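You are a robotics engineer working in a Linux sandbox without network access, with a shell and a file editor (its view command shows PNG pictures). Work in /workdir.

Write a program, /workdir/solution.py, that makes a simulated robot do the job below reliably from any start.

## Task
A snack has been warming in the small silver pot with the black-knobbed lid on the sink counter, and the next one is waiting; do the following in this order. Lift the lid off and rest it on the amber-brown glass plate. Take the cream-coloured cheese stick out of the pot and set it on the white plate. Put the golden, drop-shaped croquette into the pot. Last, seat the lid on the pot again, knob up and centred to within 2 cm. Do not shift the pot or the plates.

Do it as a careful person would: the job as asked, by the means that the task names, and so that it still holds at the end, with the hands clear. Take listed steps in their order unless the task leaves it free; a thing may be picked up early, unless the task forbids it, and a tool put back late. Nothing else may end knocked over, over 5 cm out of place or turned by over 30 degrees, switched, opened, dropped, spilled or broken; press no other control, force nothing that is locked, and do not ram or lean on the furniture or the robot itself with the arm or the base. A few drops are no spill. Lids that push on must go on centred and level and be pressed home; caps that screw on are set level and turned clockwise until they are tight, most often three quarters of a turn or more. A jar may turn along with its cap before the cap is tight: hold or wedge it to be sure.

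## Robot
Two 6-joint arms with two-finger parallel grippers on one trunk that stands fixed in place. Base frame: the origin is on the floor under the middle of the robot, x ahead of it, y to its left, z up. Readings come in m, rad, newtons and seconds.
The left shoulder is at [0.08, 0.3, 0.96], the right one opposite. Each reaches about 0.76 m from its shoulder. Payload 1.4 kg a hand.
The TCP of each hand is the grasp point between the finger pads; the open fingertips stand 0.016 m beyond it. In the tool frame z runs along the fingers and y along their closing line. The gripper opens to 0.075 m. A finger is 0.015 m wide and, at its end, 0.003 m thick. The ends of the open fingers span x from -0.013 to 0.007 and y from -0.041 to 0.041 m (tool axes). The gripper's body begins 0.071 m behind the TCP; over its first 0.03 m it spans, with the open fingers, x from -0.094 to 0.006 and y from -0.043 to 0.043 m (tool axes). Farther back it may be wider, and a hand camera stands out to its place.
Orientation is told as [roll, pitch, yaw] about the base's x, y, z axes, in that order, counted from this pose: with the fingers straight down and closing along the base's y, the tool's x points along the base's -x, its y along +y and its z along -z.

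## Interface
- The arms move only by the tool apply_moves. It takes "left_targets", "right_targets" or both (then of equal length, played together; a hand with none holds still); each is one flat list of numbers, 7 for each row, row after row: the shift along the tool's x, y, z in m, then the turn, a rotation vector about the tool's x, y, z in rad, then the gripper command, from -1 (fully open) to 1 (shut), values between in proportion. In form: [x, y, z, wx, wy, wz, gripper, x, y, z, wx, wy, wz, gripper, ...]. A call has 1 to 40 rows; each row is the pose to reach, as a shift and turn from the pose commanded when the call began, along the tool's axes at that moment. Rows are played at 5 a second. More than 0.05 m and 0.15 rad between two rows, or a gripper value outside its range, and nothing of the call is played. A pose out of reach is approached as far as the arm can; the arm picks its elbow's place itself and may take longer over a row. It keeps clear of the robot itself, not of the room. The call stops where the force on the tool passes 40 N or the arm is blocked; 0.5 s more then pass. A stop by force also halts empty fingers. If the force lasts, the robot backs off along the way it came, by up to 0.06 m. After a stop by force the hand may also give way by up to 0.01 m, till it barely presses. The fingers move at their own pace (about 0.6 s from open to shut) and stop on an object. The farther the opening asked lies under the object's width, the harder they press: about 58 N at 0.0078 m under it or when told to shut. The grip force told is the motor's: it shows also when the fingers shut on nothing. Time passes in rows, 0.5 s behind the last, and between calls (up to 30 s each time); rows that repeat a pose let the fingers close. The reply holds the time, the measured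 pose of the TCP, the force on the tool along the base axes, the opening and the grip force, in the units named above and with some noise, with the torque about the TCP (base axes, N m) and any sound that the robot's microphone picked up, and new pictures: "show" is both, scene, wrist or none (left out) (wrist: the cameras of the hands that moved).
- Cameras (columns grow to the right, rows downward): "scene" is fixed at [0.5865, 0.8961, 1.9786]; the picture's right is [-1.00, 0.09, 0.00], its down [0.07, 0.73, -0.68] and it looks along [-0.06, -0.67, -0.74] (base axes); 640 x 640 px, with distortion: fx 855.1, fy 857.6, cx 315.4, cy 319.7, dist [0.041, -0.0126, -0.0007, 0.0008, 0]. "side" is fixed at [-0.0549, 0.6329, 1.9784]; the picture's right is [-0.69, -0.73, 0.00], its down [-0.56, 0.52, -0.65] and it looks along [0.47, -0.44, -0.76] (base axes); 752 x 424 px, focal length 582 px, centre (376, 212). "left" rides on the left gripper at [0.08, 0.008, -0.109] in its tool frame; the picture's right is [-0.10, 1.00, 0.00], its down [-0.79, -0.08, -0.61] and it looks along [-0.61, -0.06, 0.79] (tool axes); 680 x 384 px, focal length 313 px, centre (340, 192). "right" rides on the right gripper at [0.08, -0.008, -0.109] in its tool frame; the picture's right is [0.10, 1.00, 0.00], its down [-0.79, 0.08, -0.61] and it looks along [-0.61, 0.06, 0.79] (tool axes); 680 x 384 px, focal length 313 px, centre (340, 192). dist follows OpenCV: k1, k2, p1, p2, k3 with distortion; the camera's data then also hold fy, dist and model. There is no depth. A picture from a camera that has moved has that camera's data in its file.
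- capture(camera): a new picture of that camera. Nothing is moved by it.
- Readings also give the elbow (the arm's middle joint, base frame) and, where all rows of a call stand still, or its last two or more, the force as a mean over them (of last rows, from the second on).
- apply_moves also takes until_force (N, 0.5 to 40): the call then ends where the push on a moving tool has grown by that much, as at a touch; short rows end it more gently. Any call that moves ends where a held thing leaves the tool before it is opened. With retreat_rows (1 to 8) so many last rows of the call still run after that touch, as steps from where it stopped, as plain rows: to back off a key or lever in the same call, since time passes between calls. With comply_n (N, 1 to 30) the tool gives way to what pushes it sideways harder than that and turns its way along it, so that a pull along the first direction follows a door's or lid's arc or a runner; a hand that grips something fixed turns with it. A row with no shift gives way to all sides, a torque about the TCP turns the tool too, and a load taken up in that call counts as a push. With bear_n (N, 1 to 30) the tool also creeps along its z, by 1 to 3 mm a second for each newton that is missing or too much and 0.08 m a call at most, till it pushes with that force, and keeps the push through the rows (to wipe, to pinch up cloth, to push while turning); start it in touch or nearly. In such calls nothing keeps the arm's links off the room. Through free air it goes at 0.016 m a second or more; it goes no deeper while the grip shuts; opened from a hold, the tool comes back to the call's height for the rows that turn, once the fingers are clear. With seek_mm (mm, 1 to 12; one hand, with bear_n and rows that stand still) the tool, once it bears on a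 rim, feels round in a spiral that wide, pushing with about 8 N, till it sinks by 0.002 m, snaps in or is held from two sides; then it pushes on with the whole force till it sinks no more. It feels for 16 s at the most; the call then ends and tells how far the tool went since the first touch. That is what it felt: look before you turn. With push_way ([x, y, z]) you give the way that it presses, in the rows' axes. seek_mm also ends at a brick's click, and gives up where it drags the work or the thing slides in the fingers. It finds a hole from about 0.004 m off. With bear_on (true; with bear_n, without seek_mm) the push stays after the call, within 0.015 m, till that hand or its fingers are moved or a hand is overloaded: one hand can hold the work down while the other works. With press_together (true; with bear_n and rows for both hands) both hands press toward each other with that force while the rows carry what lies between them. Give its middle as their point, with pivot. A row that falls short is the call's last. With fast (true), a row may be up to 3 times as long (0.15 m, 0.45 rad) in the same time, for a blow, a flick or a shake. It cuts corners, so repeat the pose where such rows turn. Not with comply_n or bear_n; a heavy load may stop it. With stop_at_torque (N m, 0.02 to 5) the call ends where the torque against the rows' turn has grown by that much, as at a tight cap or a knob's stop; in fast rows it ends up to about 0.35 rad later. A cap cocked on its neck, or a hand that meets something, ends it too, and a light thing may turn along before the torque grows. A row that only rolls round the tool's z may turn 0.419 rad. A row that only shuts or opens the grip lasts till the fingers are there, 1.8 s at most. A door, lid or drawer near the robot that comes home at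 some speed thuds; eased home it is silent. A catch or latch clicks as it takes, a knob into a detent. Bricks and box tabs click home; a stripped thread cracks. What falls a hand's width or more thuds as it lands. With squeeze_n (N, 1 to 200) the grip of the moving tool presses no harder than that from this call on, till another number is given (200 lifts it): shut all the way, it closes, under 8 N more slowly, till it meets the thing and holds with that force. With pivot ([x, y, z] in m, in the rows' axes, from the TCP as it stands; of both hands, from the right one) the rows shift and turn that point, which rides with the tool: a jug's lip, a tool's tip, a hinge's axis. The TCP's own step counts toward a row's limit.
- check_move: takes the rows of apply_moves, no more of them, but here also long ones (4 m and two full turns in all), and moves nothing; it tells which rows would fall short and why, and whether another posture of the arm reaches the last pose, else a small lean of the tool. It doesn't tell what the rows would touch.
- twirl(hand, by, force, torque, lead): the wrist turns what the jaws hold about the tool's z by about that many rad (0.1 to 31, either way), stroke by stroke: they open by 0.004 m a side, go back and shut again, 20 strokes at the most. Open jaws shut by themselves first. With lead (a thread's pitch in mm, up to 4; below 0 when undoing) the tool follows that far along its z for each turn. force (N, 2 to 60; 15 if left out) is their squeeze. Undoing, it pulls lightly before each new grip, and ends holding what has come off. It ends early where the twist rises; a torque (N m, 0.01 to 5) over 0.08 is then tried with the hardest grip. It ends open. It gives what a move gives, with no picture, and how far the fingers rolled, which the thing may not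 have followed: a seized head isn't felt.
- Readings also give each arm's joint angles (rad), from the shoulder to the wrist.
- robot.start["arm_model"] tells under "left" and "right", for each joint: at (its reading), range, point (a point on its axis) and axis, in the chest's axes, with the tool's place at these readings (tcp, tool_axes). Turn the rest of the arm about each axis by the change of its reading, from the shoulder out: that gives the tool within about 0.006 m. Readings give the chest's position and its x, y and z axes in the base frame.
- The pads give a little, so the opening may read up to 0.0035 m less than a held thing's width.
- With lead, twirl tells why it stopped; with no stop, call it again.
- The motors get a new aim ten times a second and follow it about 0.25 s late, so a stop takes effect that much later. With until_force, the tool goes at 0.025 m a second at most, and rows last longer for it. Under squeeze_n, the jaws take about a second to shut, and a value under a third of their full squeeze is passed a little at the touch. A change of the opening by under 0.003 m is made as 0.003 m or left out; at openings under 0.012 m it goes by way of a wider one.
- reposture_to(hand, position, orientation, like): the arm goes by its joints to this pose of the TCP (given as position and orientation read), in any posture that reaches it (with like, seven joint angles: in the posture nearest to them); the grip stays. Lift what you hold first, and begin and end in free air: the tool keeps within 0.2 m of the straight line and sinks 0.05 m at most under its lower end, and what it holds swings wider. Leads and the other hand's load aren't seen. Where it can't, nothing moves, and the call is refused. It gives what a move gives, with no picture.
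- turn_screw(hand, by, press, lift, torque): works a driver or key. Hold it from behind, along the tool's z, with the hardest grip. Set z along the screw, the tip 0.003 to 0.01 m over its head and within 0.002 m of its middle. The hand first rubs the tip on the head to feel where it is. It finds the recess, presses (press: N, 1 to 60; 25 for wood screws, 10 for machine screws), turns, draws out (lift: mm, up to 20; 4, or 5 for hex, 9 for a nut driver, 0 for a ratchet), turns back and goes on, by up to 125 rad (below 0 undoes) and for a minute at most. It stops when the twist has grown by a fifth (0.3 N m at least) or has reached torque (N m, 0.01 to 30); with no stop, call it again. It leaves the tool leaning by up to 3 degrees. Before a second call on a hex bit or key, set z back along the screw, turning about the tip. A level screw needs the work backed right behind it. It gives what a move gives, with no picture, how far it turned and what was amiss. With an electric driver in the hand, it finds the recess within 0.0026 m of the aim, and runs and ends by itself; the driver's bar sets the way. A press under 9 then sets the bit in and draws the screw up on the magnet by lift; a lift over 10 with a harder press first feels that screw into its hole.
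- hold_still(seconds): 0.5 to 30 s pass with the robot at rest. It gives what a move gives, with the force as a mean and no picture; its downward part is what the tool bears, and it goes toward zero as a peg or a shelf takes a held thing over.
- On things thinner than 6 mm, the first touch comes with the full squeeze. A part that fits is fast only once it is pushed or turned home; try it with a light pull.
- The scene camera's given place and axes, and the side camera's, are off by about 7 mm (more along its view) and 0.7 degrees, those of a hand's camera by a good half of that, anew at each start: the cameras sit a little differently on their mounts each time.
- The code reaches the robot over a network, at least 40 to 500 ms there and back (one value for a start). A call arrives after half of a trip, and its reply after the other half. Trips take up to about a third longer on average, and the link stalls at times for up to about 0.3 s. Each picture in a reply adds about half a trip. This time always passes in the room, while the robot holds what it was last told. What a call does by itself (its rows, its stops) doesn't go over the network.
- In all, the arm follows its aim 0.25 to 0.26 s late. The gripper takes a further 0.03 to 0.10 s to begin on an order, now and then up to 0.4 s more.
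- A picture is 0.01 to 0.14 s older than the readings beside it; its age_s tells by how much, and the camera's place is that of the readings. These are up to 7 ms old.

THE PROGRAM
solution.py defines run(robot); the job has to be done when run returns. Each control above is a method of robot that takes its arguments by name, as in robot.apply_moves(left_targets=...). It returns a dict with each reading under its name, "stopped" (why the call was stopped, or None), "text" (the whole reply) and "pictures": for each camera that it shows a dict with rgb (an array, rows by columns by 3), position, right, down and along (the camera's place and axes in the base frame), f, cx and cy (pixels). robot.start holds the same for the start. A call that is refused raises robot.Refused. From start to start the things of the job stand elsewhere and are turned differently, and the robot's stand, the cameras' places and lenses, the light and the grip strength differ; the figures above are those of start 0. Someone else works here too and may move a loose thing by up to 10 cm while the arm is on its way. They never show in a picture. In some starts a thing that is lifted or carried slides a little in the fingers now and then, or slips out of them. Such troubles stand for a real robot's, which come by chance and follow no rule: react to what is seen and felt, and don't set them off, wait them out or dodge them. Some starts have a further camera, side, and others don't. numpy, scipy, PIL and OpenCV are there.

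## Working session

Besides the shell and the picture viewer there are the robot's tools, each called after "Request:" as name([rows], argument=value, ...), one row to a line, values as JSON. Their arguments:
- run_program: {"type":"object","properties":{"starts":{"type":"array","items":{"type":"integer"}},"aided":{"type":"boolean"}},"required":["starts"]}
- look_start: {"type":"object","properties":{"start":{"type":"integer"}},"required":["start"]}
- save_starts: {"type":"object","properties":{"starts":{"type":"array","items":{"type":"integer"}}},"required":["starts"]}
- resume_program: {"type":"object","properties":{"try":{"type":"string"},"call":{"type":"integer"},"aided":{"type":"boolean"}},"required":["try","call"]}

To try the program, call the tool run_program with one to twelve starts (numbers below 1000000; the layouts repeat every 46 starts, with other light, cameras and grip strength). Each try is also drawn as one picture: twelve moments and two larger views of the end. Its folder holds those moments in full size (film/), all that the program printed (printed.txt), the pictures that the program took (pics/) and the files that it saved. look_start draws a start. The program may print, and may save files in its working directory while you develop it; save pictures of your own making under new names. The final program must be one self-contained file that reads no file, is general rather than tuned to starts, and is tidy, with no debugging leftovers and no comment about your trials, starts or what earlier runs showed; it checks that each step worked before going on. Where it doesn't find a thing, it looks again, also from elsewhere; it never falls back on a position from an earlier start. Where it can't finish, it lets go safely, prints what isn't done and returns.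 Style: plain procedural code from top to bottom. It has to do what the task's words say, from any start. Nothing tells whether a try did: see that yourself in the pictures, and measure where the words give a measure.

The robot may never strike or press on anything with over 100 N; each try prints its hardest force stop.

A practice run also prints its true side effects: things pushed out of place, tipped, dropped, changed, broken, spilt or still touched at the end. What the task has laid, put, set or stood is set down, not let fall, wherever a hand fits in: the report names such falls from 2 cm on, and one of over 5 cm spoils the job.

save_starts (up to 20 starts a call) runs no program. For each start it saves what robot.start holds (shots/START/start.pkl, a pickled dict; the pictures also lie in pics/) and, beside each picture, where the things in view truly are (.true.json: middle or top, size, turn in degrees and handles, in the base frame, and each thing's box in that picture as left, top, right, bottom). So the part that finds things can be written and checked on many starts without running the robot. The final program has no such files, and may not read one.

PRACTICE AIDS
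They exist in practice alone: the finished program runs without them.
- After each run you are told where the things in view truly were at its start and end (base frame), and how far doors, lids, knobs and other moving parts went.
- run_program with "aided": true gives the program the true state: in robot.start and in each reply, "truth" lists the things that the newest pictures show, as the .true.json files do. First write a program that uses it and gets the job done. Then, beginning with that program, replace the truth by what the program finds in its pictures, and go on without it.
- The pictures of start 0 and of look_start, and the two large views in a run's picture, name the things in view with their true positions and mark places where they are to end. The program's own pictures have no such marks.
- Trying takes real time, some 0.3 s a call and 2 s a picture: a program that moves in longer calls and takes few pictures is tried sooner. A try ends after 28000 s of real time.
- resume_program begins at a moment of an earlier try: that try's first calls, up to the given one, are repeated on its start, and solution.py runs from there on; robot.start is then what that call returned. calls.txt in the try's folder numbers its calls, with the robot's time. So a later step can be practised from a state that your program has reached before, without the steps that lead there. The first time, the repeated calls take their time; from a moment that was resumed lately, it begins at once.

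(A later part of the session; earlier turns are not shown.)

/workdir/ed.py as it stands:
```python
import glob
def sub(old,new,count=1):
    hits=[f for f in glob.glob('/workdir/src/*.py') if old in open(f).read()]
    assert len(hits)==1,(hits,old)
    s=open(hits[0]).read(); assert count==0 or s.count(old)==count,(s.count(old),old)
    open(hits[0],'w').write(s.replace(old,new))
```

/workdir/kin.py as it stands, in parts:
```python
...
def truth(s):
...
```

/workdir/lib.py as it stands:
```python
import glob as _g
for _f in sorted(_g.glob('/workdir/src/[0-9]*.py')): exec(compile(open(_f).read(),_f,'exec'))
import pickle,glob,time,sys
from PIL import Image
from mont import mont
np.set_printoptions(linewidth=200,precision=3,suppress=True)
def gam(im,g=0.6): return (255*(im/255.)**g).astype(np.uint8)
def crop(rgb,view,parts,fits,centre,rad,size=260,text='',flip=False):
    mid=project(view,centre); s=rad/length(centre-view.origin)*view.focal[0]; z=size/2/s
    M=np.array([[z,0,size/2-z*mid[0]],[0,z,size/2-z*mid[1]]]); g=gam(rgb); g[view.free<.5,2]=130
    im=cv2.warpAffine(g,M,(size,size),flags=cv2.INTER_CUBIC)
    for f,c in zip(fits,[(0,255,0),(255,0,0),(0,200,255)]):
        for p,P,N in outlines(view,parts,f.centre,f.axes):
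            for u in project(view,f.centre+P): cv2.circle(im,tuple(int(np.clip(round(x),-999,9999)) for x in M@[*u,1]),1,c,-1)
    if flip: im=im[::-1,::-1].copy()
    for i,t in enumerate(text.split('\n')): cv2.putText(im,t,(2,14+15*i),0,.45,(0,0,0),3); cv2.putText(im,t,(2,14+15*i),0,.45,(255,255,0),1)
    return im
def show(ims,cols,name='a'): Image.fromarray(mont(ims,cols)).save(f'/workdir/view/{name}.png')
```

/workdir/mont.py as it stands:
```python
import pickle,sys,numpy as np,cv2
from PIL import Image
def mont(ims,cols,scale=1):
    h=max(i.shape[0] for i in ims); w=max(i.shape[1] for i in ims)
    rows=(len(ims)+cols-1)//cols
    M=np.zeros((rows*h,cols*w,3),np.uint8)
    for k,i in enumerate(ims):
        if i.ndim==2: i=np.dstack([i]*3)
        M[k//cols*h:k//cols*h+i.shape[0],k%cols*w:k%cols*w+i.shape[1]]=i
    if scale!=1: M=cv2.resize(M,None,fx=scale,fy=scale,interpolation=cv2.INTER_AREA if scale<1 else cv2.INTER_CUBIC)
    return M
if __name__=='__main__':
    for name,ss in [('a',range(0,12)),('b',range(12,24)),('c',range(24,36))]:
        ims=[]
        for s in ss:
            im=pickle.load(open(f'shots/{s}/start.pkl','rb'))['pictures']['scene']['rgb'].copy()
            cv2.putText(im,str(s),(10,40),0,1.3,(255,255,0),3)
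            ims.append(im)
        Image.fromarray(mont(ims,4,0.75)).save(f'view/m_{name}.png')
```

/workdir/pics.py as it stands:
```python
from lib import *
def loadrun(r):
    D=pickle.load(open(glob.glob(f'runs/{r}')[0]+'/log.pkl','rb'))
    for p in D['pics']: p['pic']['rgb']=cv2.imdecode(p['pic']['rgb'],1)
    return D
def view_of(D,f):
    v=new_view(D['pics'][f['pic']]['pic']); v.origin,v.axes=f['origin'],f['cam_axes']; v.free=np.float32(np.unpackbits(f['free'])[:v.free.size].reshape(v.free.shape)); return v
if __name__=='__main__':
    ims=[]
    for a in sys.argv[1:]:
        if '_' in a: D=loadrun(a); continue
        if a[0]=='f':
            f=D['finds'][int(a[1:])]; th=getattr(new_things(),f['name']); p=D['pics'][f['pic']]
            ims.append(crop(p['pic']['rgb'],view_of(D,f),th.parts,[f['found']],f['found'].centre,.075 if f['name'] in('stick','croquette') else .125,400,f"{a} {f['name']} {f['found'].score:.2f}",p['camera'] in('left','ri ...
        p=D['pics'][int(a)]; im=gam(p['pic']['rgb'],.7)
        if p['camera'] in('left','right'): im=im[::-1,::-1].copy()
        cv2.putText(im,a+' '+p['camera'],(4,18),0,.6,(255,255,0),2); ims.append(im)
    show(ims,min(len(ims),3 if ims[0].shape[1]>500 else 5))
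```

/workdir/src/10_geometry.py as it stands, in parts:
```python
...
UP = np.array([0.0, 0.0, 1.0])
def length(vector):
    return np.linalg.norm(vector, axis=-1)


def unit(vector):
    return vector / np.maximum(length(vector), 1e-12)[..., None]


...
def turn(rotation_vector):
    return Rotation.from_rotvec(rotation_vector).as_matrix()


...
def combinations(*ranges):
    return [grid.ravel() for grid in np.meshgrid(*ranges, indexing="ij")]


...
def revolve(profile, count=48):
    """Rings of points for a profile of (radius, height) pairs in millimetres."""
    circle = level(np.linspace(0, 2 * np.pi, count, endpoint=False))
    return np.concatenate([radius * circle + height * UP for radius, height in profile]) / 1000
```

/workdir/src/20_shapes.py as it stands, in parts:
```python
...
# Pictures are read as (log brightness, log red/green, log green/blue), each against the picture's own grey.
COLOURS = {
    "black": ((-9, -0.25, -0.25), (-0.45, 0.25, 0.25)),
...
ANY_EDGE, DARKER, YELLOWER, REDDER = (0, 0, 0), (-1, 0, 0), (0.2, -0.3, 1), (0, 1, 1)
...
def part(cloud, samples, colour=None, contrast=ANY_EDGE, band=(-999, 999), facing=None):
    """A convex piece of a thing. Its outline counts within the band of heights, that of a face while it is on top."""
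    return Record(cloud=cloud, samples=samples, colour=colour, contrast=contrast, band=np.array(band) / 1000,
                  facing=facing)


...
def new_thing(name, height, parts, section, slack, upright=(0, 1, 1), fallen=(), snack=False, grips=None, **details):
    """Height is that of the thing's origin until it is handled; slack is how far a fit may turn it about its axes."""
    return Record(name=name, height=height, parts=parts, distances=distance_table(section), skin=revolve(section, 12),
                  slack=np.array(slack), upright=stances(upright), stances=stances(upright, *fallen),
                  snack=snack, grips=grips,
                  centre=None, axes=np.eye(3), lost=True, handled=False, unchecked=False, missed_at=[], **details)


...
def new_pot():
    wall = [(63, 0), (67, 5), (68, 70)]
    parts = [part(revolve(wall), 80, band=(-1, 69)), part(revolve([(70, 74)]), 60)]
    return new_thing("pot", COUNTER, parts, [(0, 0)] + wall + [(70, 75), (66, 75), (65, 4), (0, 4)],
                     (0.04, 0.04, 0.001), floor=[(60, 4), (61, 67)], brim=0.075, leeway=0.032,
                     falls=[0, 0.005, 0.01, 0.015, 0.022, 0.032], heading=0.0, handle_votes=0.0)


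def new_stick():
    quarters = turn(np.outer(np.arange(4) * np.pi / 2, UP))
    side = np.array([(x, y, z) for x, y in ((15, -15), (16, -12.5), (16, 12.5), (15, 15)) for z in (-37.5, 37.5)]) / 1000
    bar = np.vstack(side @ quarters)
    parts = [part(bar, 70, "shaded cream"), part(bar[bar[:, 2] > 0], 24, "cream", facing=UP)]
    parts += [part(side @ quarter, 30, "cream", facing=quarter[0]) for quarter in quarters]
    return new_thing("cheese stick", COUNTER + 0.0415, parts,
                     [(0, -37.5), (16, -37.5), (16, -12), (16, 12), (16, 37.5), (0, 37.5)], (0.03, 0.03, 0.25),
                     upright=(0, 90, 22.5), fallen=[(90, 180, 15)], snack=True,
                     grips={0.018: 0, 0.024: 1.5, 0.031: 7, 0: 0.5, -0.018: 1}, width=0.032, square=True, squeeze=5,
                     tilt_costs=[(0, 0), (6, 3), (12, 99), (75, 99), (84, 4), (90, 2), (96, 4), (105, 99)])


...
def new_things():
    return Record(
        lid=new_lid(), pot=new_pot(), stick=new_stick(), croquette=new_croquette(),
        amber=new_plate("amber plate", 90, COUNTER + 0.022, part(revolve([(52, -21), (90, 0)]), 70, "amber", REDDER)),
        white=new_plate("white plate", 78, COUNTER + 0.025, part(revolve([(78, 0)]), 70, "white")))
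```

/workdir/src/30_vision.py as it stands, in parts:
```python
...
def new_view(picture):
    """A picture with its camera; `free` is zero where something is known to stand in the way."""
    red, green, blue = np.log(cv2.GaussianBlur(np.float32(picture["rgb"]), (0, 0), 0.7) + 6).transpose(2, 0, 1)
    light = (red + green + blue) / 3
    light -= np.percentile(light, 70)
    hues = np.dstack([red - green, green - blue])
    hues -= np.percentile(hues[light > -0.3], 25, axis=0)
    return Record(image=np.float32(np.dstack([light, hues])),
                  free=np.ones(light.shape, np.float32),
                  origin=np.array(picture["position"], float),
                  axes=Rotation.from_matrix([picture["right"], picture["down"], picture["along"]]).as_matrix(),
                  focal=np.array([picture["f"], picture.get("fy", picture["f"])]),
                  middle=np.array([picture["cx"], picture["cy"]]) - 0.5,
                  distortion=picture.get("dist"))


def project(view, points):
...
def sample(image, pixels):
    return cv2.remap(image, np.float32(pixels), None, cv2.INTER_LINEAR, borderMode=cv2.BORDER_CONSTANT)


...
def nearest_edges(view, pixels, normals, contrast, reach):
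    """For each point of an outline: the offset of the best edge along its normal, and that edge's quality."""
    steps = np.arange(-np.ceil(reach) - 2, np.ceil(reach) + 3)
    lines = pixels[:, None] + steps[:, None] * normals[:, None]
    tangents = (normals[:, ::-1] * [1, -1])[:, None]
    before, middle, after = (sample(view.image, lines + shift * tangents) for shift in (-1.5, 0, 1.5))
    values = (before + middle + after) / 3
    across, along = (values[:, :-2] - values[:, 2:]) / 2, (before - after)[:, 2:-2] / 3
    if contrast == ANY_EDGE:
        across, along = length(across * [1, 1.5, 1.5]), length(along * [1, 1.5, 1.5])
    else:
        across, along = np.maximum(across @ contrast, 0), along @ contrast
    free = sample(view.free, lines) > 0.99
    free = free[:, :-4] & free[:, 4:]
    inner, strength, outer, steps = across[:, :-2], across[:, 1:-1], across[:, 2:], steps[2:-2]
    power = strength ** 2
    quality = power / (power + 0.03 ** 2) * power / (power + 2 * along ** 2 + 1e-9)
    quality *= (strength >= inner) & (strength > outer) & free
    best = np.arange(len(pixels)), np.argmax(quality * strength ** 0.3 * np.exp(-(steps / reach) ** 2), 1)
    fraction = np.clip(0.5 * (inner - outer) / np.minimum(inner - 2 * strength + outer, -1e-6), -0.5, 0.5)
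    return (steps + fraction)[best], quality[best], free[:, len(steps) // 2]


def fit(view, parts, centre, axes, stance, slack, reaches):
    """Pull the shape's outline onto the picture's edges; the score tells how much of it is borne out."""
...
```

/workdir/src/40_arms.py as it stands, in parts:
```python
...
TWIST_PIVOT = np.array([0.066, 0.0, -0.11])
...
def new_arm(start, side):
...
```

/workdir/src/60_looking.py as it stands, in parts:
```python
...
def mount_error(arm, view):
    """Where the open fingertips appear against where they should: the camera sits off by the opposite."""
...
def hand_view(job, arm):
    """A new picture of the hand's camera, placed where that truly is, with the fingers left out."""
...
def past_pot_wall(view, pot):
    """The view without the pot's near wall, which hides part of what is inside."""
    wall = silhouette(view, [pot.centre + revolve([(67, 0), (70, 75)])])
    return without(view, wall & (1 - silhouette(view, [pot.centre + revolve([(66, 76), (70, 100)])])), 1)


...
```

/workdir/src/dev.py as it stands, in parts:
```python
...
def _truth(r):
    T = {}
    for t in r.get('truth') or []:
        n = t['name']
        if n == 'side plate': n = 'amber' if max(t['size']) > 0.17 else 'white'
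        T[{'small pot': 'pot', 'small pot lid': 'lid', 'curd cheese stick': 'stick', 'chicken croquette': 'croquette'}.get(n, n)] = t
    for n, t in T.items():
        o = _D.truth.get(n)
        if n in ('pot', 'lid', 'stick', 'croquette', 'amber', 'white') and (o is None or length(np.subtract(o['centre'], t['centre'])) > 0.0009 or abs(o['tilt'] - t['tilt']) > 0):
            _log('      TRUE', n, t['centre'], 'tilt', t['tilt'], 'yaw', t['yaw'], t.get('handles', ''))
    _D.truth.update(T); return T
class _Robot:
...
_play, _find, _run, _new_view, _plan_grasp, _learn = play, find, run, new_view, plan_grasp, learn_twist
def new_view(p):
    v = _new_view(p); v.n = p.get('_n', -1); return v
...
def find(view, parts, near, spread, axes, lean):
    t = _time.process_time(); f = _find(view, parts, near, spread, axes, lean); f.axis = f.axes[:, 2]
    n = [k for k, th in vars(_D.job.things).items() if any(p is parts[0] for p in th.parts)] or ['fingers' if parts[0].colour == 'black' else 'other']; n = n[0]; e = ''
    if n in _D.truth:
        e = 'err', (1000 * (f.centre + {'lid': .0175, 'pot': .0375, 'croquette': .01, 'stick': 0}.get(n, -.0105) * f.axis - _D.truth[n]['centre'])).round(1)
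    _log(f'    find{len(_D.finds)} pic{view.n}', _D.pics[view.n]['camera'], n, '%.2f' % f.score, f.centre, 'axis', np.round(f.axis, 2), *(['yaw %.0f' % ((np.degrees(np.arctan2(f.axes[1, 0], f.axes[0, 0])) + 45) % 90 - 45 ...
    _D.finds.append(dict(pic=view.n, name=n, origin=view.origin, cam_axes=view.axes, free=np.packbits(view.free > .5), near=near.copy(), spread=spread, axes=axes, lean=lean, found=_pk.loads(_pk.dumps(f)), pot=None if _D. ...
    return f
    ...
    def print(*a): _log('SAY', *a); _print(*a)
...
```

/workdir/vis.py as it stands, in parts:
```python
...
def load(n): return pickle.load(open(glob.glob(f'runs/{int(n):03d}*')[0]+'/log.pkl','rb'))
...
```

View /workdir/view/a.png

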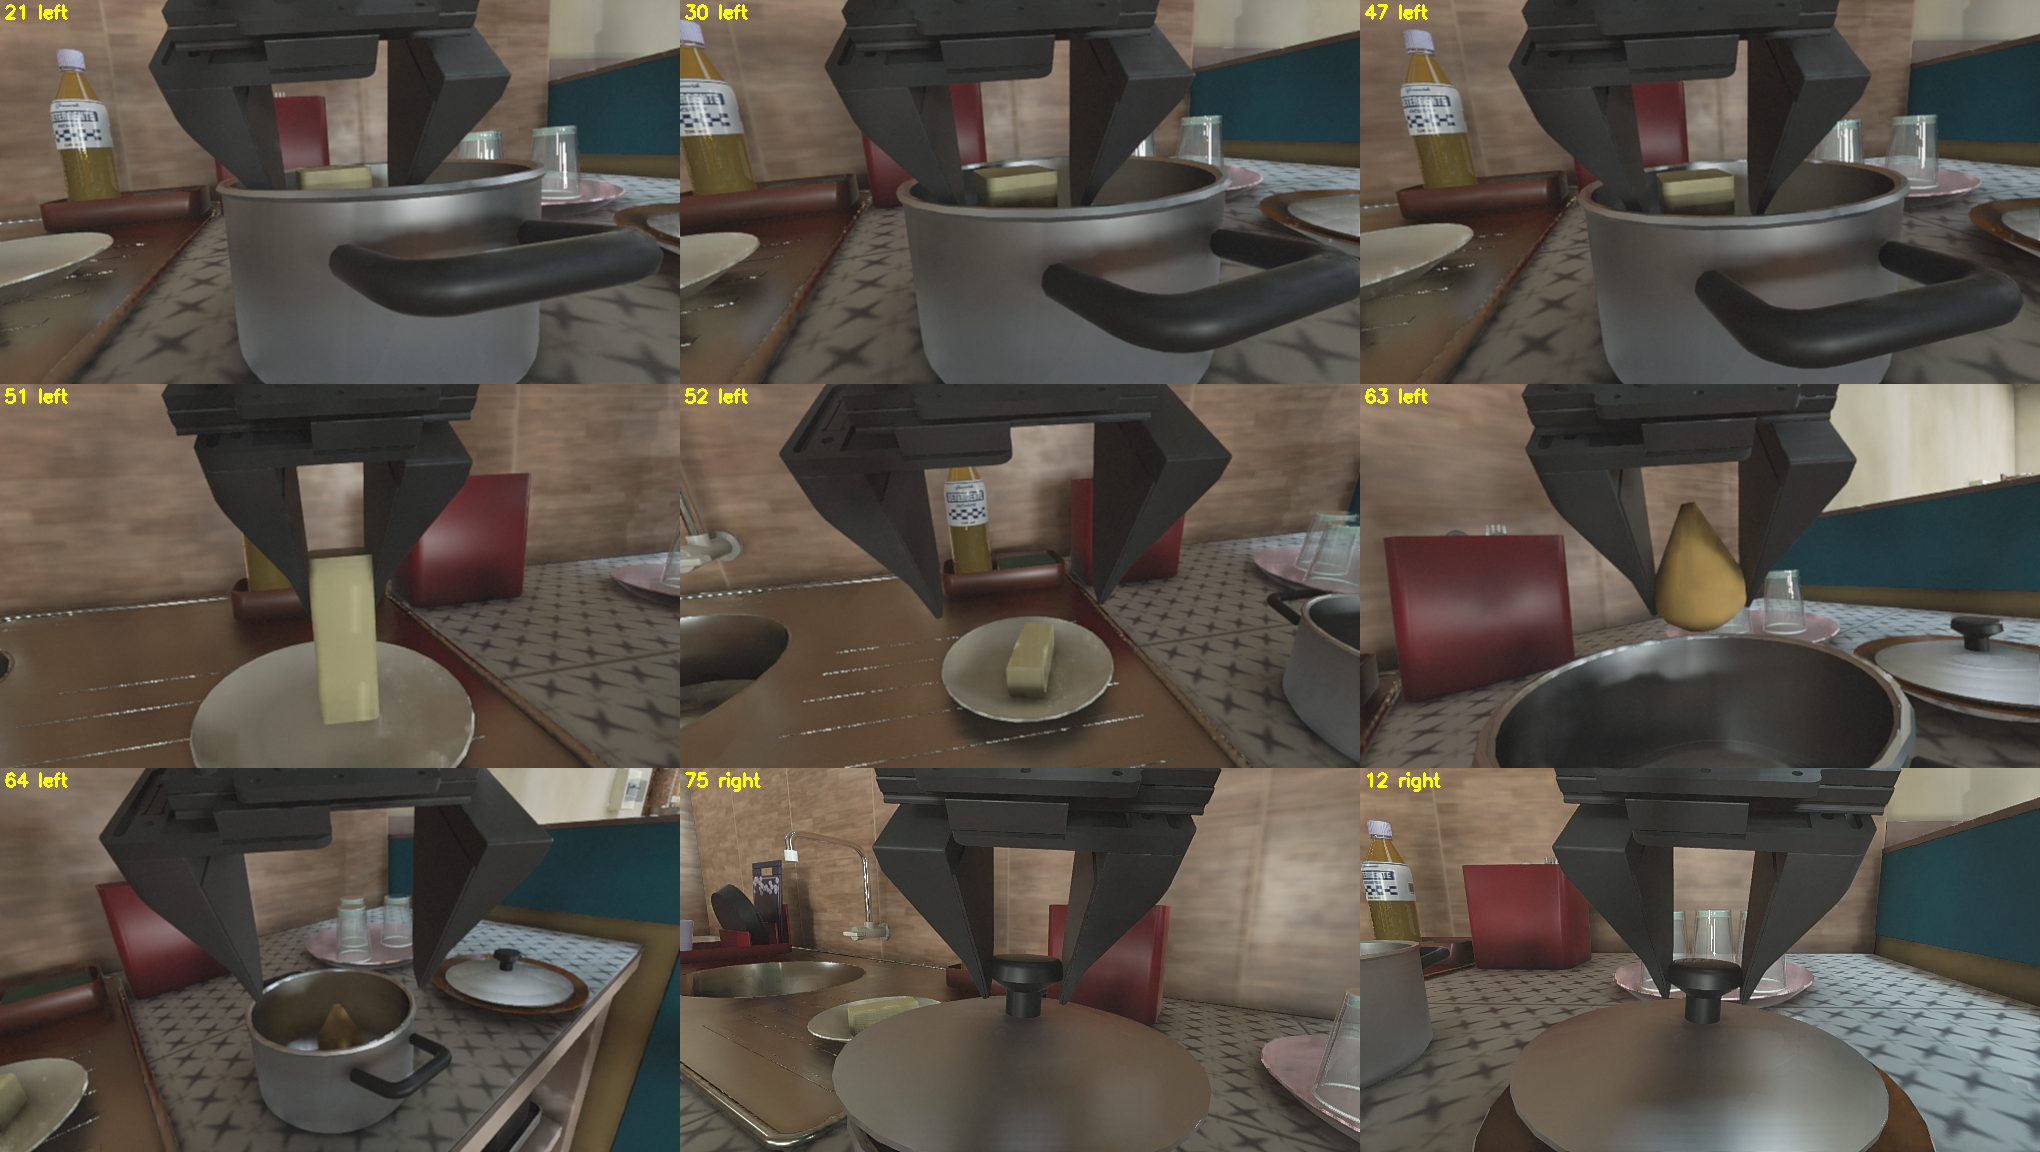

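```bash
cd /workdir && cat > zoom.py <<'E'
from pics import *
ims=[]
for a in sys.argv[1:]:
    if '_' in a: D=loadrun(a); continue
    f=D['finds'][int(a)]; th=getattr(new_things(),f['name']); p=D['pics'][f['pic']]; v=view_of(D,f); g=f['found']
    g=fit(v,th.parts,g.centre,g.axes,g.axes,th.slack,(3,2,1.5,1.5))
    ims.append(crop(p['pic']['rgb'],v,th.parts,[g],g.centre+th.skin[:,2].mean()*UP,.055 if th.snack else .092,680,f"{a} {f['name']} {g.score:.2f}",p['camera'] in('left','right')))
show(ims,3)
E
python zoom.py 009_start4 33 108 92 16 114 121
```

```text
(no output)
```

View /workdir/view/a.png

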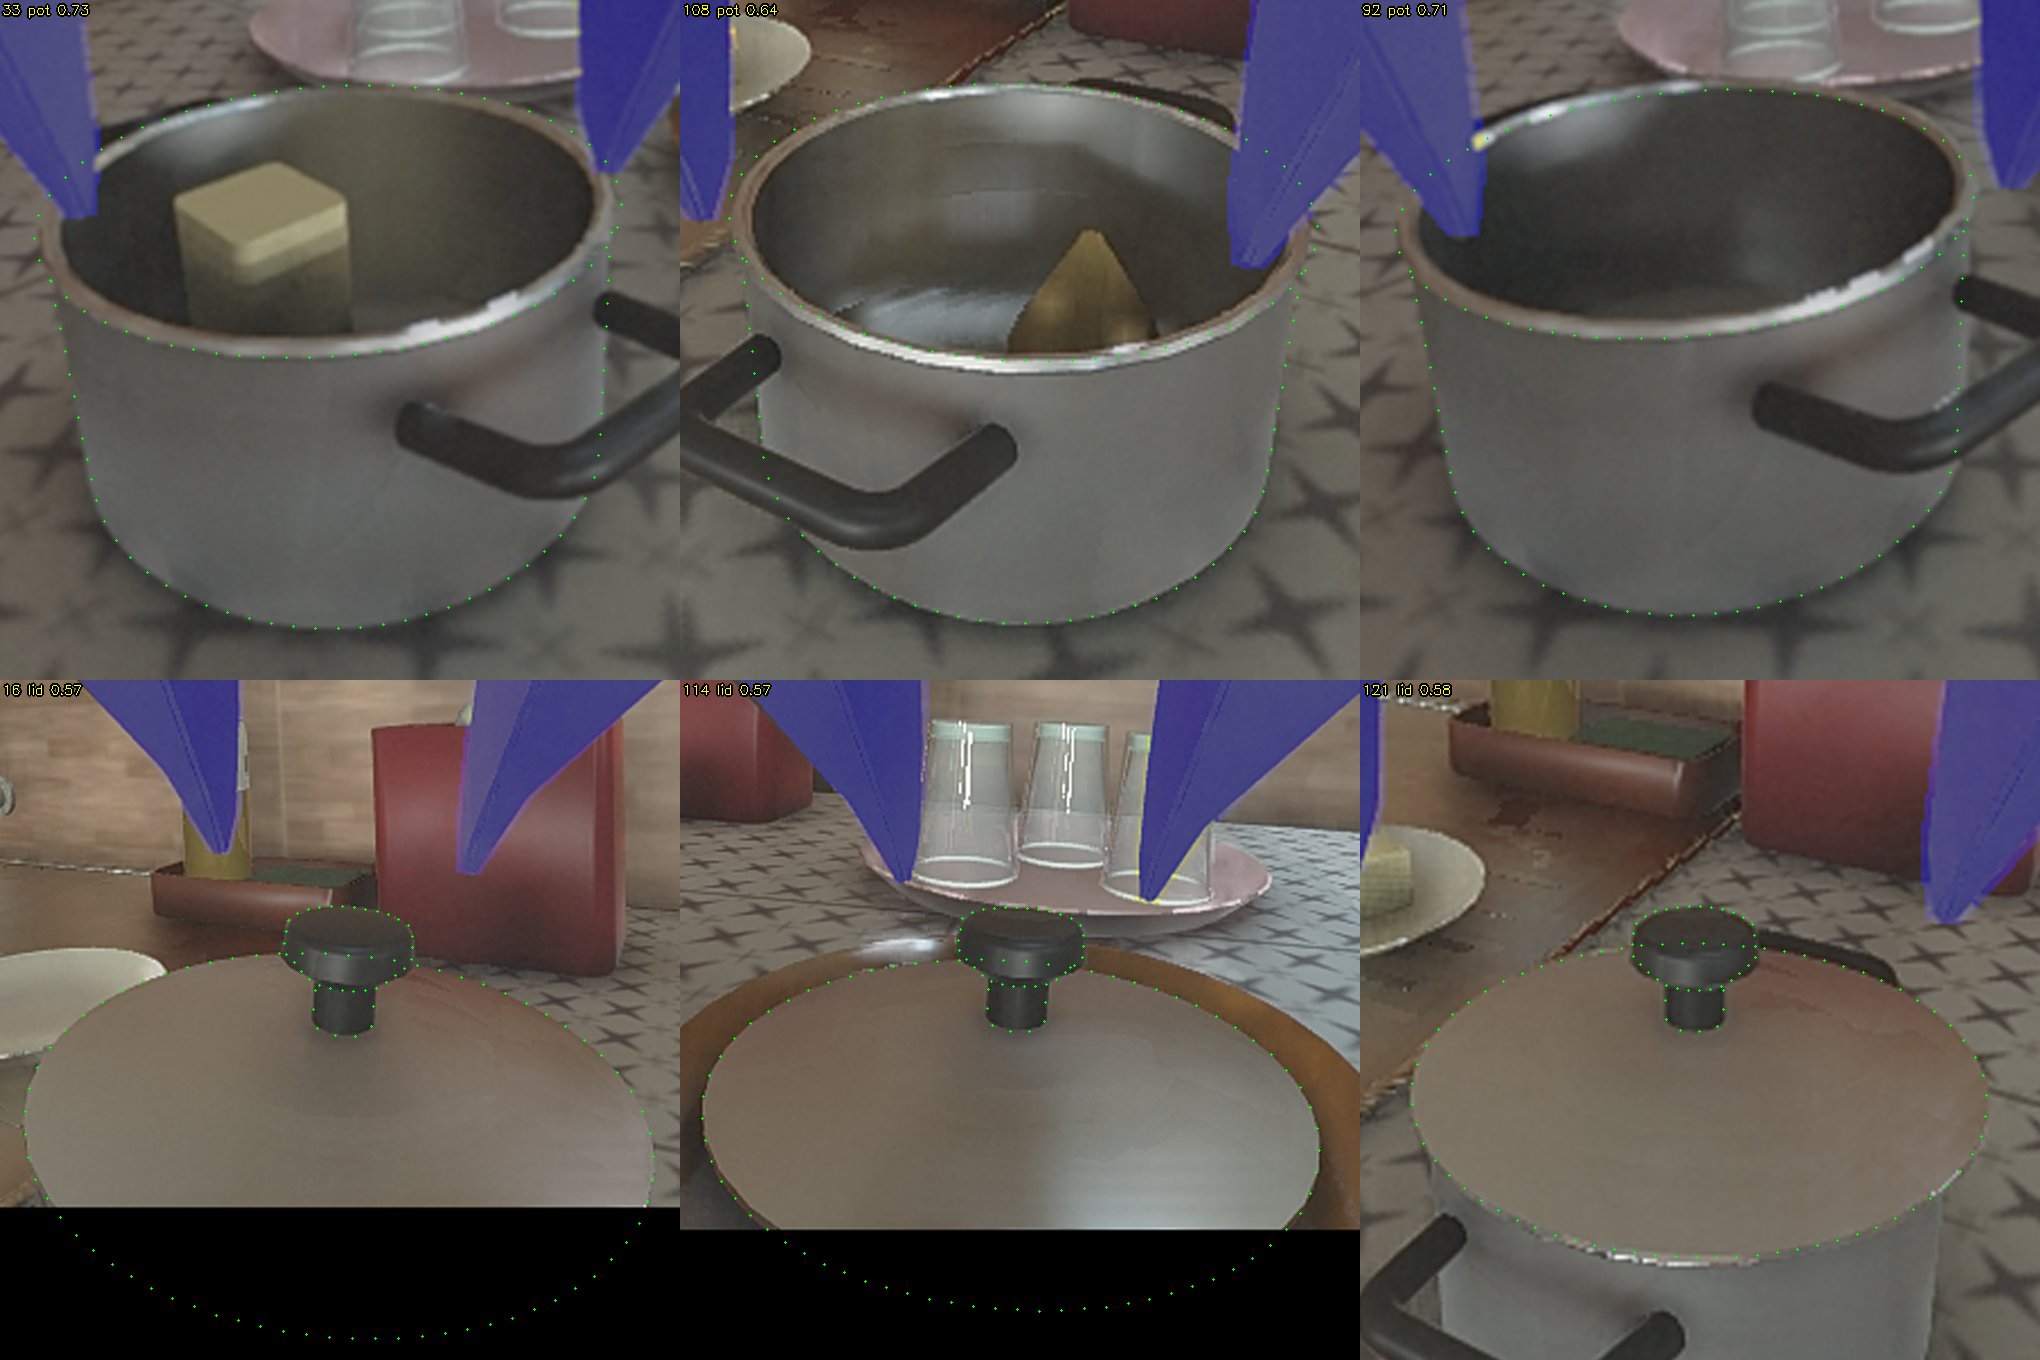

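```bash
cd /workdir && python - <<'E'
from ed import sub
sub('''    red, green, blue = np.log(cv2.GaussianBlur(np.float32(picture["rgb"]), (0, 0), 0.7) + 6).transpose(2, 0, 1)
    light = (red + green + blue) / 3
    light -= np.percentile(light, 70)
    hues = np.dstack([red - green, green - blue])
    hues -= np.percentile(hues[light > -0.3], 25, axis=0)
    return Record(image=np.float32(np.dstack([light, hues])),
                  free=np.ones(light.shape, np.float32),
''','''    rgb = cv2.GaussianBlur(np.float32(picture["rgb"]), (0, 0), 0.7) + 6
    image = np.log(rgb) @ CHANNELS
    image[..., 0] -= np.percentile(image[..., 0], 70)
    image[..., 1:] -= np.percentile(image[image[..., 0] > -0.3, 1:], 25, axis=0)
    return Record(rgb=rgb, image=image, free=np.ones(rgb.shape[:2], np.float32),
''')
sub('''COLOURS = {''','''CHANNELS = np.float32([(1 / 3, 1, 0), (1 / 3, -1, 1), (1 / 3, 0, -1)])
COLOURS = {''')
sub('''    before, middle, after = (sample(view.image, lines + shift * tangents) for shift in (-1.5, 0, 1.5))
''','''    strips = np.array([sample(view.rgb, lines + shift * tangents) for shift in (-1.5, 0, 1.5)])
    before, middle, after = strips / (strips.mean((0, 2))[:, None] + 1) @ CHANNELS
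''')
sub("part(revolve([(70, 74)]), 60)]","part(revolve([(70, 72), (70, 74)]), 30),\n             part(revolve([(65.5, 74.5)]), 60, None, DARKER)]")
s=open('/workdir/src/dev.py').read()
s=s.replace("        n = t['name']\n","        n = t['name']\n        if n == 'lid': continue\n")
s=s.replace("    t = _time.process_time(); f = _find(","    if _time.process_time() > 240: raise SystemError('CPU guard')\n    t = _time.process_time(); f = _find(")
open('/workdir/src/dev.py','w').write(s)
E
cat > t_fing.py <<'E'
from lib import *
R={'left':[],'right':[]}
for s in range(36):
    st=pickle.load(open(f'shots/{s}/start.pkl','rb'))
    for side in R:
        arm=new_arm(st,side); v=new_view(st['pictures'][side]); v.origin,v.axes=arm.lens_origin,arm.lens_axes; mount_error(arm,v); f=arm.mounts[0]
        if f.score>.5: R[side].append(f.centre*1000)
for side in R:
    X=np.array(R[side]); d=unit(np.array([-.08,0,.12])); print(side,len(X),X.mean(0),X.std(0),'along sight',(X@d).mean(),(X@d).std())
E
python t_fing.py
```

```text
left 33 [ 0.227 -0.827 -3.774] [4.136 2.327 3.995] along sight -3.266626584550415 4.356503939177253
right 10 [-9.114  2.113  5.759] [8.342 4.849 9.406] along sight 9.84750254721939 11.806479734618616
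```

```bash
cd /workdir && cat > calib.py <<'E'
from pics import *
from scipy.optimize import least_squares
NAME={'small pot':'pot','small pot lid':'lid','curd cheese stick':'stick','chicken croquette':'croquette'}
def dataset(pats):
    S={}
    for pat in pats:
      for d in sorted(glob.glob('runs/'+pat)):
        r=d.split('/')[1]
        if r.startswith('005'):
            T={}
            for tag,rep,cmd in pickle.load(open(d+'/log.pkl','rb')):
                shown=[]
                for t in rep.get('truth') or []:
                    n=t['name']
                    if n=='lid': continue
                    n=NAME.get(n,n) if n!='side plate' else 'amber' if max(t['size'])>.17 else 'white'
                    T[n]=t; shown.append(n)
                for side in ('left','right'):
                    if side in rep.get('pictures',{}) and side+'_position' in rep:
                        S.setdefault((r,side),[]).append(dict(pic=rep['pictures'][side],arm=new_arm(rep,side),truth=dict(T),shown=shown))
        else:
            for p in loadrun(r)['pics']:
                if p['arm']: p['arm']=Record(**p['arm']); S.setdefault((r,p['camera']),[]).append(p)
    return S
class Rob:
    def __init__(s,p): s.p=p
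    def capture(s,camera): return {'pictures':{camera:s.p}}
def views(L):
    mounts=[]
    for k in range(2):
        for p in L:
            p['arm'].mounts=mounts; p['arm'].twist=np.zeros(3); p['view']=hand_view(Record(robot=Rob(p['pic'])),p['arm'])
    return mounts
if __name__=='__main__':
    S=dataset(sys.argv[1:]); out={}
    for k,L in S.items():
        m=views(L); a=L[0]['arm']; g=a.gap; a.gap=0; e=mount_error(a,None)*1000; a.gap=g; print(k,len(L),e,'%.1f'%(e@unit(np.array([-.08,0,.12]))),'%.2f'%max(f.score for f in m))
        out[k]=[dict(rgb=p['pic']['rgb'],pic={a:b for a,b in p['pic'].items() if a!='rgb'},origin=p['view'].origin,axes=p['view'].axes,free=p['view'].free>.5,reading=p['arm'].reading,truth=p['truth'],shown=p['shown']) for p in L]
    pickle.dump(out,open('calib.pkl','wb'))
E
python calib.py '005*' '006*' '009*'
```

```text
('005_start1', 'left') 16 [ 3.58   0.069 -4.557] -5.8 0.77
('005_start1', 'right') 12 [-4.419  1.409  3.773] 5.6 0.75
('005_start10', 'left') 16 [ 1.591 -0.156 -8.626] -8.1 0.75
('005_start10', 'right') 12 [-0.617 -3.706 -4.344] -3.3 0.74
('005_start13', 'left') 16 [ 2.473 -6.949 -1.781] -2.9 0.72
('005_start13', 'right') 12 [ 5.987  3.332 -8.677] -10.5 0.69
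('005_start24', 'left') 16 [ 2.715 -2.345  1.046] -0.6 0.77
('005_start24', 'right') 12 [-3.448  1.154  0.156] 2.0 0.70
('005_start4', 'left') 16 [-4.012 -1.097  0.453] 2.6 0.74
('005_start4', 'right') 12 [-0.092 -2.37  -2.157] -1.7 0.74
('005_start8', 'left') 16 [-7.24  -0.578  2.935] 6.5 0.74
('005_start8', 'right') 12 [-0.307 -1.078  0.791] 0.8 0.76
('006_start1', 'right') 16 [-4.88   1.447  3.916] 6.0 0.71
('006_start1', 'left') 4 [ 3.168 -0.11  -4.859] -5.8 0.67
('006_start13', 'right') 20 [ 5.521  3.406 -8.038] -9.8 0.67
('006_start13', 'left') 4 [ 2.775 -6.888 -1.668] -2.9 0.68
('006_start4', 'right') 16 [-0.592 -2.463 -2.71 ] -1.9 0.73
('006_start4', 'left') 4 [-3.993 -1.225  1.033] 3.1 0.72
('009_start18', 'right') 30 [-7.463 -2.773 -8.603] -3.0 0.74
('009_start18', 'left') 33 [-4.934 -0.976  1.182] 3.7 0.75
('009_start4', 'right') 19 [-0.563 -2.502 -2.642] -1.9 0.78
('009_start4', 'left') 34 [-4.227 -1.277  0.775] 3.0 0.69
```

```bash
cd /workdir && python - <<'E'
from ed import sub
s=open('src/20_shapes.py').read()
a=s.index("    quarters = turn("); b=s.index('    return new_thing("cheese stick"')
s=s[:a]+'''    corners = np.column_stack(combinations(*[(-1, 1)] * 3))
    bar = np.vstack([corners * size for size in ((16, 11, 37.5), (14, 13.3, 37.5))]) / 1000
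    parts = [part(bar, 70, "shaded cream")]
    parts += [part(bar[bar @ side == (bar @ side).max()], 28, "cream", facing=side) for side in (*np.eye(3), *-np.eye(3))]
'''+s[b:]
s=s.replace("upright=(0, 90, 22.5)","upright=(0, 180, 22.5)")
open('src/20_shapes.py','w').write(s)
E
cat > calib2.py <<'E'
from lib import *
from scipy.optimize import least_squares
from multiprocessing import Pool
cv2.setNumThreads(1)
S=pickle.load(open('calib.pkl','rb')); TH=new_things()
OFF={'lid':.0175,'pot':.038,'croquette':.01,'stick':-.0005,'amber':-.010,'white':-.011}
def mk(p):
    v=new_view(dict(p['pic'],rgb=p['rgb'])); v.origin,v.axes,v.free=p['origin'],p['axes'],np.float32(p['free']); return v
def one(k):
    out=[]
    for i,p in enumerate(S[k]):
        v=mk(p); T=p['truth']; potc=None
        covered='pot' in T and length(np.subtract(T['lid']['centre'],T['pot']['centre'])[:2])<.1
        for n in ('pot','lid','amber','white','croquette','stick'):
            if n not in p['shown'] or T[n]['centre'][2]>1.1: continue
            c=np.array(T[n]['centre'])-OFF[n]*UP; th=getattr(TH,n); r=length(c-v.origin); u=project(v,c+(.04*UP if n=='pot' else 0))
            if r>.42 or abs(u[0]-340)>210 or not 30<u[1]<260: continue
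            if n in('pot','stick') and covered and length(np.subtract(T[n]['centre'],T['pot']['centre']))<.08: continue
            if n=='amber' and length(np.subtract(T['lid']['centre'],T[n]['centre'])[:2])<.1: continue
            w=v
            if th.snack and length(np.subtract(T[n]['centre'],T['pot']['centre']))<.06:
                if n=='croquette' or potc is None: continue
                w=past_pot_wall(v,Record(centre=potc))
            ways=[turn(np.radians(T[n]['yaw']+90)*UP)] if n=='stick' else th.upright
            if n=='stick' and T[n]['tilt']>20: continue
            f=find(w,th.parts,c,(.02,.035),ways,np.maximum(th.slack,[.1,.1,0]))
            if f.score>.45 and length(f.centre-c)<.05:
                if n=='pot': potc=f.centre
                out.append(dict(k=k,i=i,n=n,score=f.score,c=f.centre+OFF[n]*f.axes[:,2],axis=f.axes[:,2],true=np.array(T[n]['centre']),tilt=T[n]['tilt'],o=v.origin,reading=p['reading']))
    return out
if __name__=='__main__':
    with Pool(2) as P: O=sum(P.map(one,list(S),1),[])
    pickle.dump(O,open('calib_fits.pkl','wb'))
E
cat > calib3.py <<'E'
from lib import *
O=pickle.load(open('calib_fits.pkl','rb')); N=['lid','pot','amber','white','croquette','stick']
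key=lambda o:(o['k'][0].split('_')[1],o['k'][1]); K=sorted({key(o) for o in O})
n=6*len(K)+15; A=[];b=[];
for o in O:
    p,R=o['reading']; J=np.zeros((3,n)); j=6*K.index(key(o)); r=o['c']-(p+R@TWIST_PIVOT)
    J[:,j:j+3]=np.cross(R.T,r).T; J[:,j+3:j+6]=R; J[:,-15:-12]=R; J[:,n-12+N.index(o['n'])]=o['c']-o['o']; J[2,n-6+N.index(o['n'])]=1
    A.append(J); b.append(o['true']-o['c'])
A=np.array(A); b=np.array(b); prior=np.array(([.06]*3+[.004]*3)*len(K)+[.01]*3+[.1]*6+[.003]*6); w=np.ones(len(O))
for it in range(8):
    Aw=(A*w[:,None,None]).reshape(-1,n)/.0015; x=np.linalg.solve(Aw.T@Aw+np.diag(prior**-2.),Aw.T@(b*w[:,None]).ravel()/.0015); res=A@x-b; w=1/np.sqrt(1+(length(res)/.004)**4)
for i,k in enumerate(K): print(k,np.degrees(x[6*i:6*i+3]).round(1),(1000*x[6*i+3:6*i+6]).round(1))
print('global shift',1000*x[-15:-12])
for i,m in enumerate(N):
    I=[j for j,o in enumerate(O) if o['n']==m]; d=np.array([unit(O[j]['c']-O[j]['o']) for j in I]); s=unit(np.cross(d,UP)); u=np.cross(s,d)
    print(m,len(I),'score %.2f scale %+.3f dz %+.1f'%(np.mean([O[j]['score'] for j in I]),x[n-12+i],1000*x[n-6+i]),'rms range/side/up',*['%.1f'%(1000*np.sqrt(np.mean((res[I]*e).sum(1)**2))) for e in (d,s,u)])
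E
export OMP_NUM_THREADS=1; time python calib2.py; python calib3.py
```

```text
('start1', 'left') [-0.6 -0.5 -1.7] [-2.  -2.9 -2.4]
('start1', 'right') [ 0.4 -0.2 -2.6] [-1.3 -0.4 -2.6]
('start10', 'left') [ 1.5  1.3 -4. ] [2.6 1.2 1.8]
('start10', 'right') [-5.4  2.1  7.4] [ 1.8 -5.1  1.9]
('start13', 'left') [ 2.3  2.5 -4.4] [1.1 3.7 3. ]
('start13', 'right') [ 0.9  1.3 -0.4] [2.4 1.5 1.4]
('start18', 'left') [-1.   3.4  2.1] [-1.   9.5  1.6]
('start18', 'right') [ 0.6  3.  -2.9] [-4.1 -6.8 -2.1]
('start24', 'left') [ 2.5  1.4 -3. ] [1.5 7.1 2.5]
('start24', 'right') [-2.9  0.3  5.7] [ 0.9  0.2 -1.1]
('start4', 'left') [-2.  -1.5 -2.3] [ -0.5 -10.   -1.4]
('start4', 'right') [-2.4  1.   2.1] [-2.1 -2.  -3.5]
('start8', 'left') [-1.3  0.8  0.7] [1.4 2.9 1.6]
('start8', 'right') [1.  1.3 1.1] [-0.8  1.1 -1. ]
global shift [-0.313 -0.87  -1.068]
lid 139 score 0.59 scale -0.014 dz -1.9 rms range/side/up 2.0 2.6 2.4
pot 64 score 0.60 scale +0.017 dz -2.7 rms range/side/up 1.4 2.7 1.6
amber 34 score 0.75 scale +0.010 dz +0.2 rms range/side/up 1.7 2.8 4.1
white 42 score 0.90 scale +0.013 dz -1.0 rms range/side/up 7.2 3.9 5.8
croquette 54 score 0.75 scale -0.010 dz -1.6 rms range/side/up 4.7 2.3 2.3
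stick 51 score 0.70 scale +0.086 dz +0.4 rms range/side/up 14.7 4.2 2.6
real	0m37.290s
user	1m3.108s
sys	0m2.005s
```

```bash
cd /workdir
python - <<'E'
from ed import sub
sub("((16, 11, 37.5), (14, 13.3, 37.5))","((16, 13.5, 37.5), (13.5, 16, 37.5))")
sub("upright=(0, 180, 22.5)","upright=(0, 90, 22.5)")
E
sed -i 's/axis=f.axes\[:,2\],/axes=f.axes,centre=f.centre,potc=potc if w is not v else None,/' calib2.py
export OMP_NUM_THREADS=1; python calib2.py; python calib3.py | tail -6
cat > calib4.py <<'E'
# mean signed residual (mm) of each part's outline, by height & direction
from calib2 import *
O=pickle.load(open('calib_fits.pkl','rb'))
def build(n,x):
    if n=='pot': return [part(revolve([(x[0],0),(x[1],x[2]),(x[3],70)]),80,band=(-1,69)),part(revolve([(x[4],x[5]),(x[4],x[6])]),30),part(revolve([(x[7],x[8])]),60,None,DARKER)]
    if n=='lid': return [part(revolve([(73,2),(73,x[0]),(55,x[1]),(35,x[2]),(10,x[3])]),70),part(revolve([(x[4],x[5]),(x[6],x[7]),(x[8],x[9]),(x[12],x[11])]),30,None,DARKER),part(revolve([(x[10],x[3]),(x[10],29)]),12,None,DARKER,(0,26))]
    if n=='croquette': return [part(revolve([(x[0],-18),(x[1],-12),(22,x[2]),(x[3],6),(x[4],18),(x[5],x[6])]),50,None,YELLOWER)]
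X={'pot':[63,67,5,68,70,72,74,65.5,74.5],'lid':[4,9,13,16,10.5,29,16,35,15.5,40,7.5,41,12],'croquette':[12,19,-3,20.5,14,3,38]}
def opt(n):
    L=[o for o in O if o['n']==n and o['score']>.5 and not(n=='croquette' and o['true'][2]>.96)]; L=L[::max(1,len(L)//45)]; V=[mk(S[o['k']][o['i']]) for o in L]; x=np.array(X[n],float)
    def ev(x,keep=False):
        P=build(n,x); s=0
        for o,v in zip(L,V):
            f=fit(v,P,o['centre'],o['axes'],o['axes'],np.array([.1,.1,.001]),(2,1.5)); s+=f.score
            if keep: o['centre'],o['axes']=f.centre,f.axes
        return s/len(L)
    for step in (1,1,.5,.5):
        ev(x,True); best=ev(x)
        for i in range(len(x)):
            for d in (step,-step):
                y=x.copy(); y[i]+=d; s=ev(y)
                if s>best+.0005: best,x=s,y; break
        print(n,'%.3f'%best,x,flush=True)
with Pool(2) as P: P.map(opt,sys.argv[1:],1)
E
time python calib4.py lid pot croquette
```

```text
lid 139 score 0.59 scale -0.013 dz -1.8 rms range/side/up 2.1 2.5 2.4
pot 64 score 0.60 scale +0.017 dz -2.9 rms range/side/up 1.3 1.4 1.5
amber 34 score 0.75 scale +0.011 dz +0.3 rms range/side/up 1.8 2.8 4.1
white 42 score 0.90 scale +0.014 dz -1.0 rms range/side/up 7.2 4.4 5.9
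croquette 54 score 0.75 scale -0.010 dz -2.0 rms range/side/up 4.7 3.0 2.6
stick 52 score 0.80 scale -0.013 dz -3.9 rms range/side/up 10.4 2.7 2.2
pot 0.703 [63.  68.   6.  69.  69.  73.  73.  65.5 74.5]
lid 0.674 [ 4.  10.  13.  16.  10.5 29.  17.  34.  15.5 40.   7.5 41.  13. ]
pot 0.721 [63.  68.   7.  68.  68.  73.  73.  65.5 74.5]
lid 0.686 [ 4.  10.  13.  16.  10.5 29.  16.  33.  15.5 39.   7.5 41.  14. ]
pot 0.735 [63.  68.5  7.5 68.5 68.  73.5 73.  65.5 74.5]
pot 0.735 [63.  68.5  7.5 68.5 68.  73.5 73.  65.5 74.5]
lid 0.690 [ 4.  10.  13.  16.5 10.  29.  16.  33.  15.5 39.   7.5 41.  14. ]
croquette 0.778 [11.  20.  -3.  20.5 14.   3.  37. ]
croquette 0.787 [11.  20.  -4.  20.5 13.   3.  37. ]
croquette 0.789 [11.  19.5 -4.5 20.5 13.   3.  37. ]
lid 0.690 [ 4.  10.  13.  16.5 10.  29.  16.  33.  15.5 39.   7.5 41.  14. ]
croquette 0.788 [11.  19.5 -4.5 20.5 13.   3.  37. ]
real	0m13.951s
user	0m26.170s
sys	0m0.953s
```

```bash
cd /workdir && python - <<'E'
from ed import sub
sub("wall = [(63, 0), (67, 5), (68, 70)]","wall = [(63, 0), (68.5, 7.5), (68.5, 70)]")
sub("part(revolve([(70, 72), (70, 74)]), 30),\n             part(revolve([(65.5, 74.5)]), 60, None, DARKER)]","part(revolve([(65.5, 74.5)]), 70, None, DARKER)]")
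sub("dome = [(74, 2), (74, 4), (55, 9), (35, 13), (10, 16)]","dome = [(73, 2), (73, 4), (55, 10), (35, 13), (10, 16.5)]")
sub("stem = [(7.5, 16), (7.5, 29)]","stem = [(7.5, 16.5), (7.5, 29)]")
sub("knob = [(10.5, 29), (16, 35), (15.5, 41)]","knob = [(10, 29), (16, 33), (15.5, 39), (14, 41)]")
sub("drop = [(12, -18), (19, -12), (22, -3), (20.5, 6), (3, 38)]","drop = [(11, -18), (19.5, -12), (22, -4), (20.5, 6), (3, 37)]")
sub("[(0, -18)] + drop + [(0, 38)]","[(0, -18)] + drop + [(0, 37)]")
E
export OMP_NUM_THREADS=1; python calib2.py; python calib3.py | tail -7; grep -A12 '^#152' runs/009_start4/log.txt | grep settle | sed 's/.*miss/miss/;s/  */ /g' ;echo; grep -A14 '^#112' runs/009_start4/log.txt | grep settle | sed 's/.*miss/miss/;s/  */ /g'
```

```text
global shift [-0.32  -0.709 -2.189]
lid 140 score 0.64 scale +0.004 dz -2.2 rms range/side/up 1.9 2.5 2.3
pot 61 score 0.76 scale +0.017 dz -2.8 rms range/side/up 2.5 1.3 1.4
amber 34 score 0.75 scale +0.013 dz +0.4 rms range/side/up 1.7 2.9 4.3
white 42 score 0.90 scale +0.018 dz -0.7 rms range/side/up 7.4 4.5 5.9
croquette 55 score 0.77 scale -0.006 dz -2.4 rms range/side/up 4.8 3.0 2.5
stick 49 score 0.81 scale -0.009 dz -3.6 rms range/side/up 9.8 2.9 2.1
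miss [-0.2 -0.1 1.5] lead [-0.2 0. -1.5] F [-1.6, 0.2, 1.4] gap 0.0598 0.0
miss [-2.1 1. -1.4] lead [-0.1 -0.1 -1.3] F [-2.3, 0.5, -0.9] gap 0.0598 0.0
miss [-1.3 0.6 -2.1] lead [ 0.8 -0.5 -0.7] F [-3.2, 0.3, -1.2] gap 0.0598 0.1
miss [ 1.2 -0.3 0.2] lead [ 1.4 -0.8 0.2] F [-3.4, 0.8, -0.4] gap 0.0598 0.0
miss [ 1.4 -0.4 0.4] lead [ 0.9 -0.7 0.1] F [-1.2, 0.1, -0.4] gap 0.0598 0.0
miss [ 1.5 -0.1 0.4] lead [ 0.3 -0.5 -0. ] F [-0.1, -0.4, 0.8] gap 0.0598 0.1
miss [ 1.4 -0.4 0.4] lead [-0.3 -0.5 -0.2] F [0.9, -0.4, 0.2] gap 0.0598 0.1
miss [ 0.3 -0.4 -0.4] lead [-0.9 -0.3 -0.4] F [3.4, -1.1, 0.1] gap 0.0598 0.0

miss [ 0.9 -0.1 2. ] lead [ 1.1 -0.3 -0.7] F [1.6, -2.4, 1.0] gap 0.05 0.2
miss [ 1.7 -0.5 0. ] lead [ 0.7 -0.3 -1.5] F [2.2, -1.0, 0.5] gap 0.05 0.1
miss [ 0.4 0.3 -6.4] lead [-0. -0.1 -1.6] F [1.0, -0.6, -0.1] gap 0.05 0.0
miss [-0.1 -0.1 -2.3] lead [-0.2 -0.2 1.1] F [-3.0, 2.7, -2.2] gap 0.05 0.1
miss [-0.2 -0.2 1.7] lead [-0.1 -0.2 2.1] F [3.5, -2.7, 3.5] gap 0.05 0.0
miss [-0.1 0. 1.6] lead [-0. -0.1 1.4] F [3.7, -3.3, 2.4] gap 0.05 0.1
miss [-2.7 -0.4 4.4] lead [-0.1 -0.3 0.2] F [-7.2, 3.6, -2.9] gap 0.05 0.1
miss [-1.3 0.7 1.6] lead [ 1. -0.2 -1.7] F [-3.5, 1.8, -1.0] gap 0.05 0.1
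miss [ 1.3 -0.4 -0.2] lead [ 1.6 -0.5 -2.4] F [0.8, -0.7, -0.1] gap 0.05 0.1
miss [ 1.6 -0.5 -0.2] lead [ 1.1 -0.3 -2.3] F [-2.6, 0.3, -1.2] gap 0.05 0.0
miss [ 0.7 -0. -6.1] lead [ 0.4 -0.1 -2.2] F [-2.7, 2.3, -2.1] gap 0.05 0.1
miss [ 0.6 -0.4 -1.1] lead [ 0.1 -0.1 0.4] F [1.0, -1.2, 0.6] gap 0.05 0.0
```

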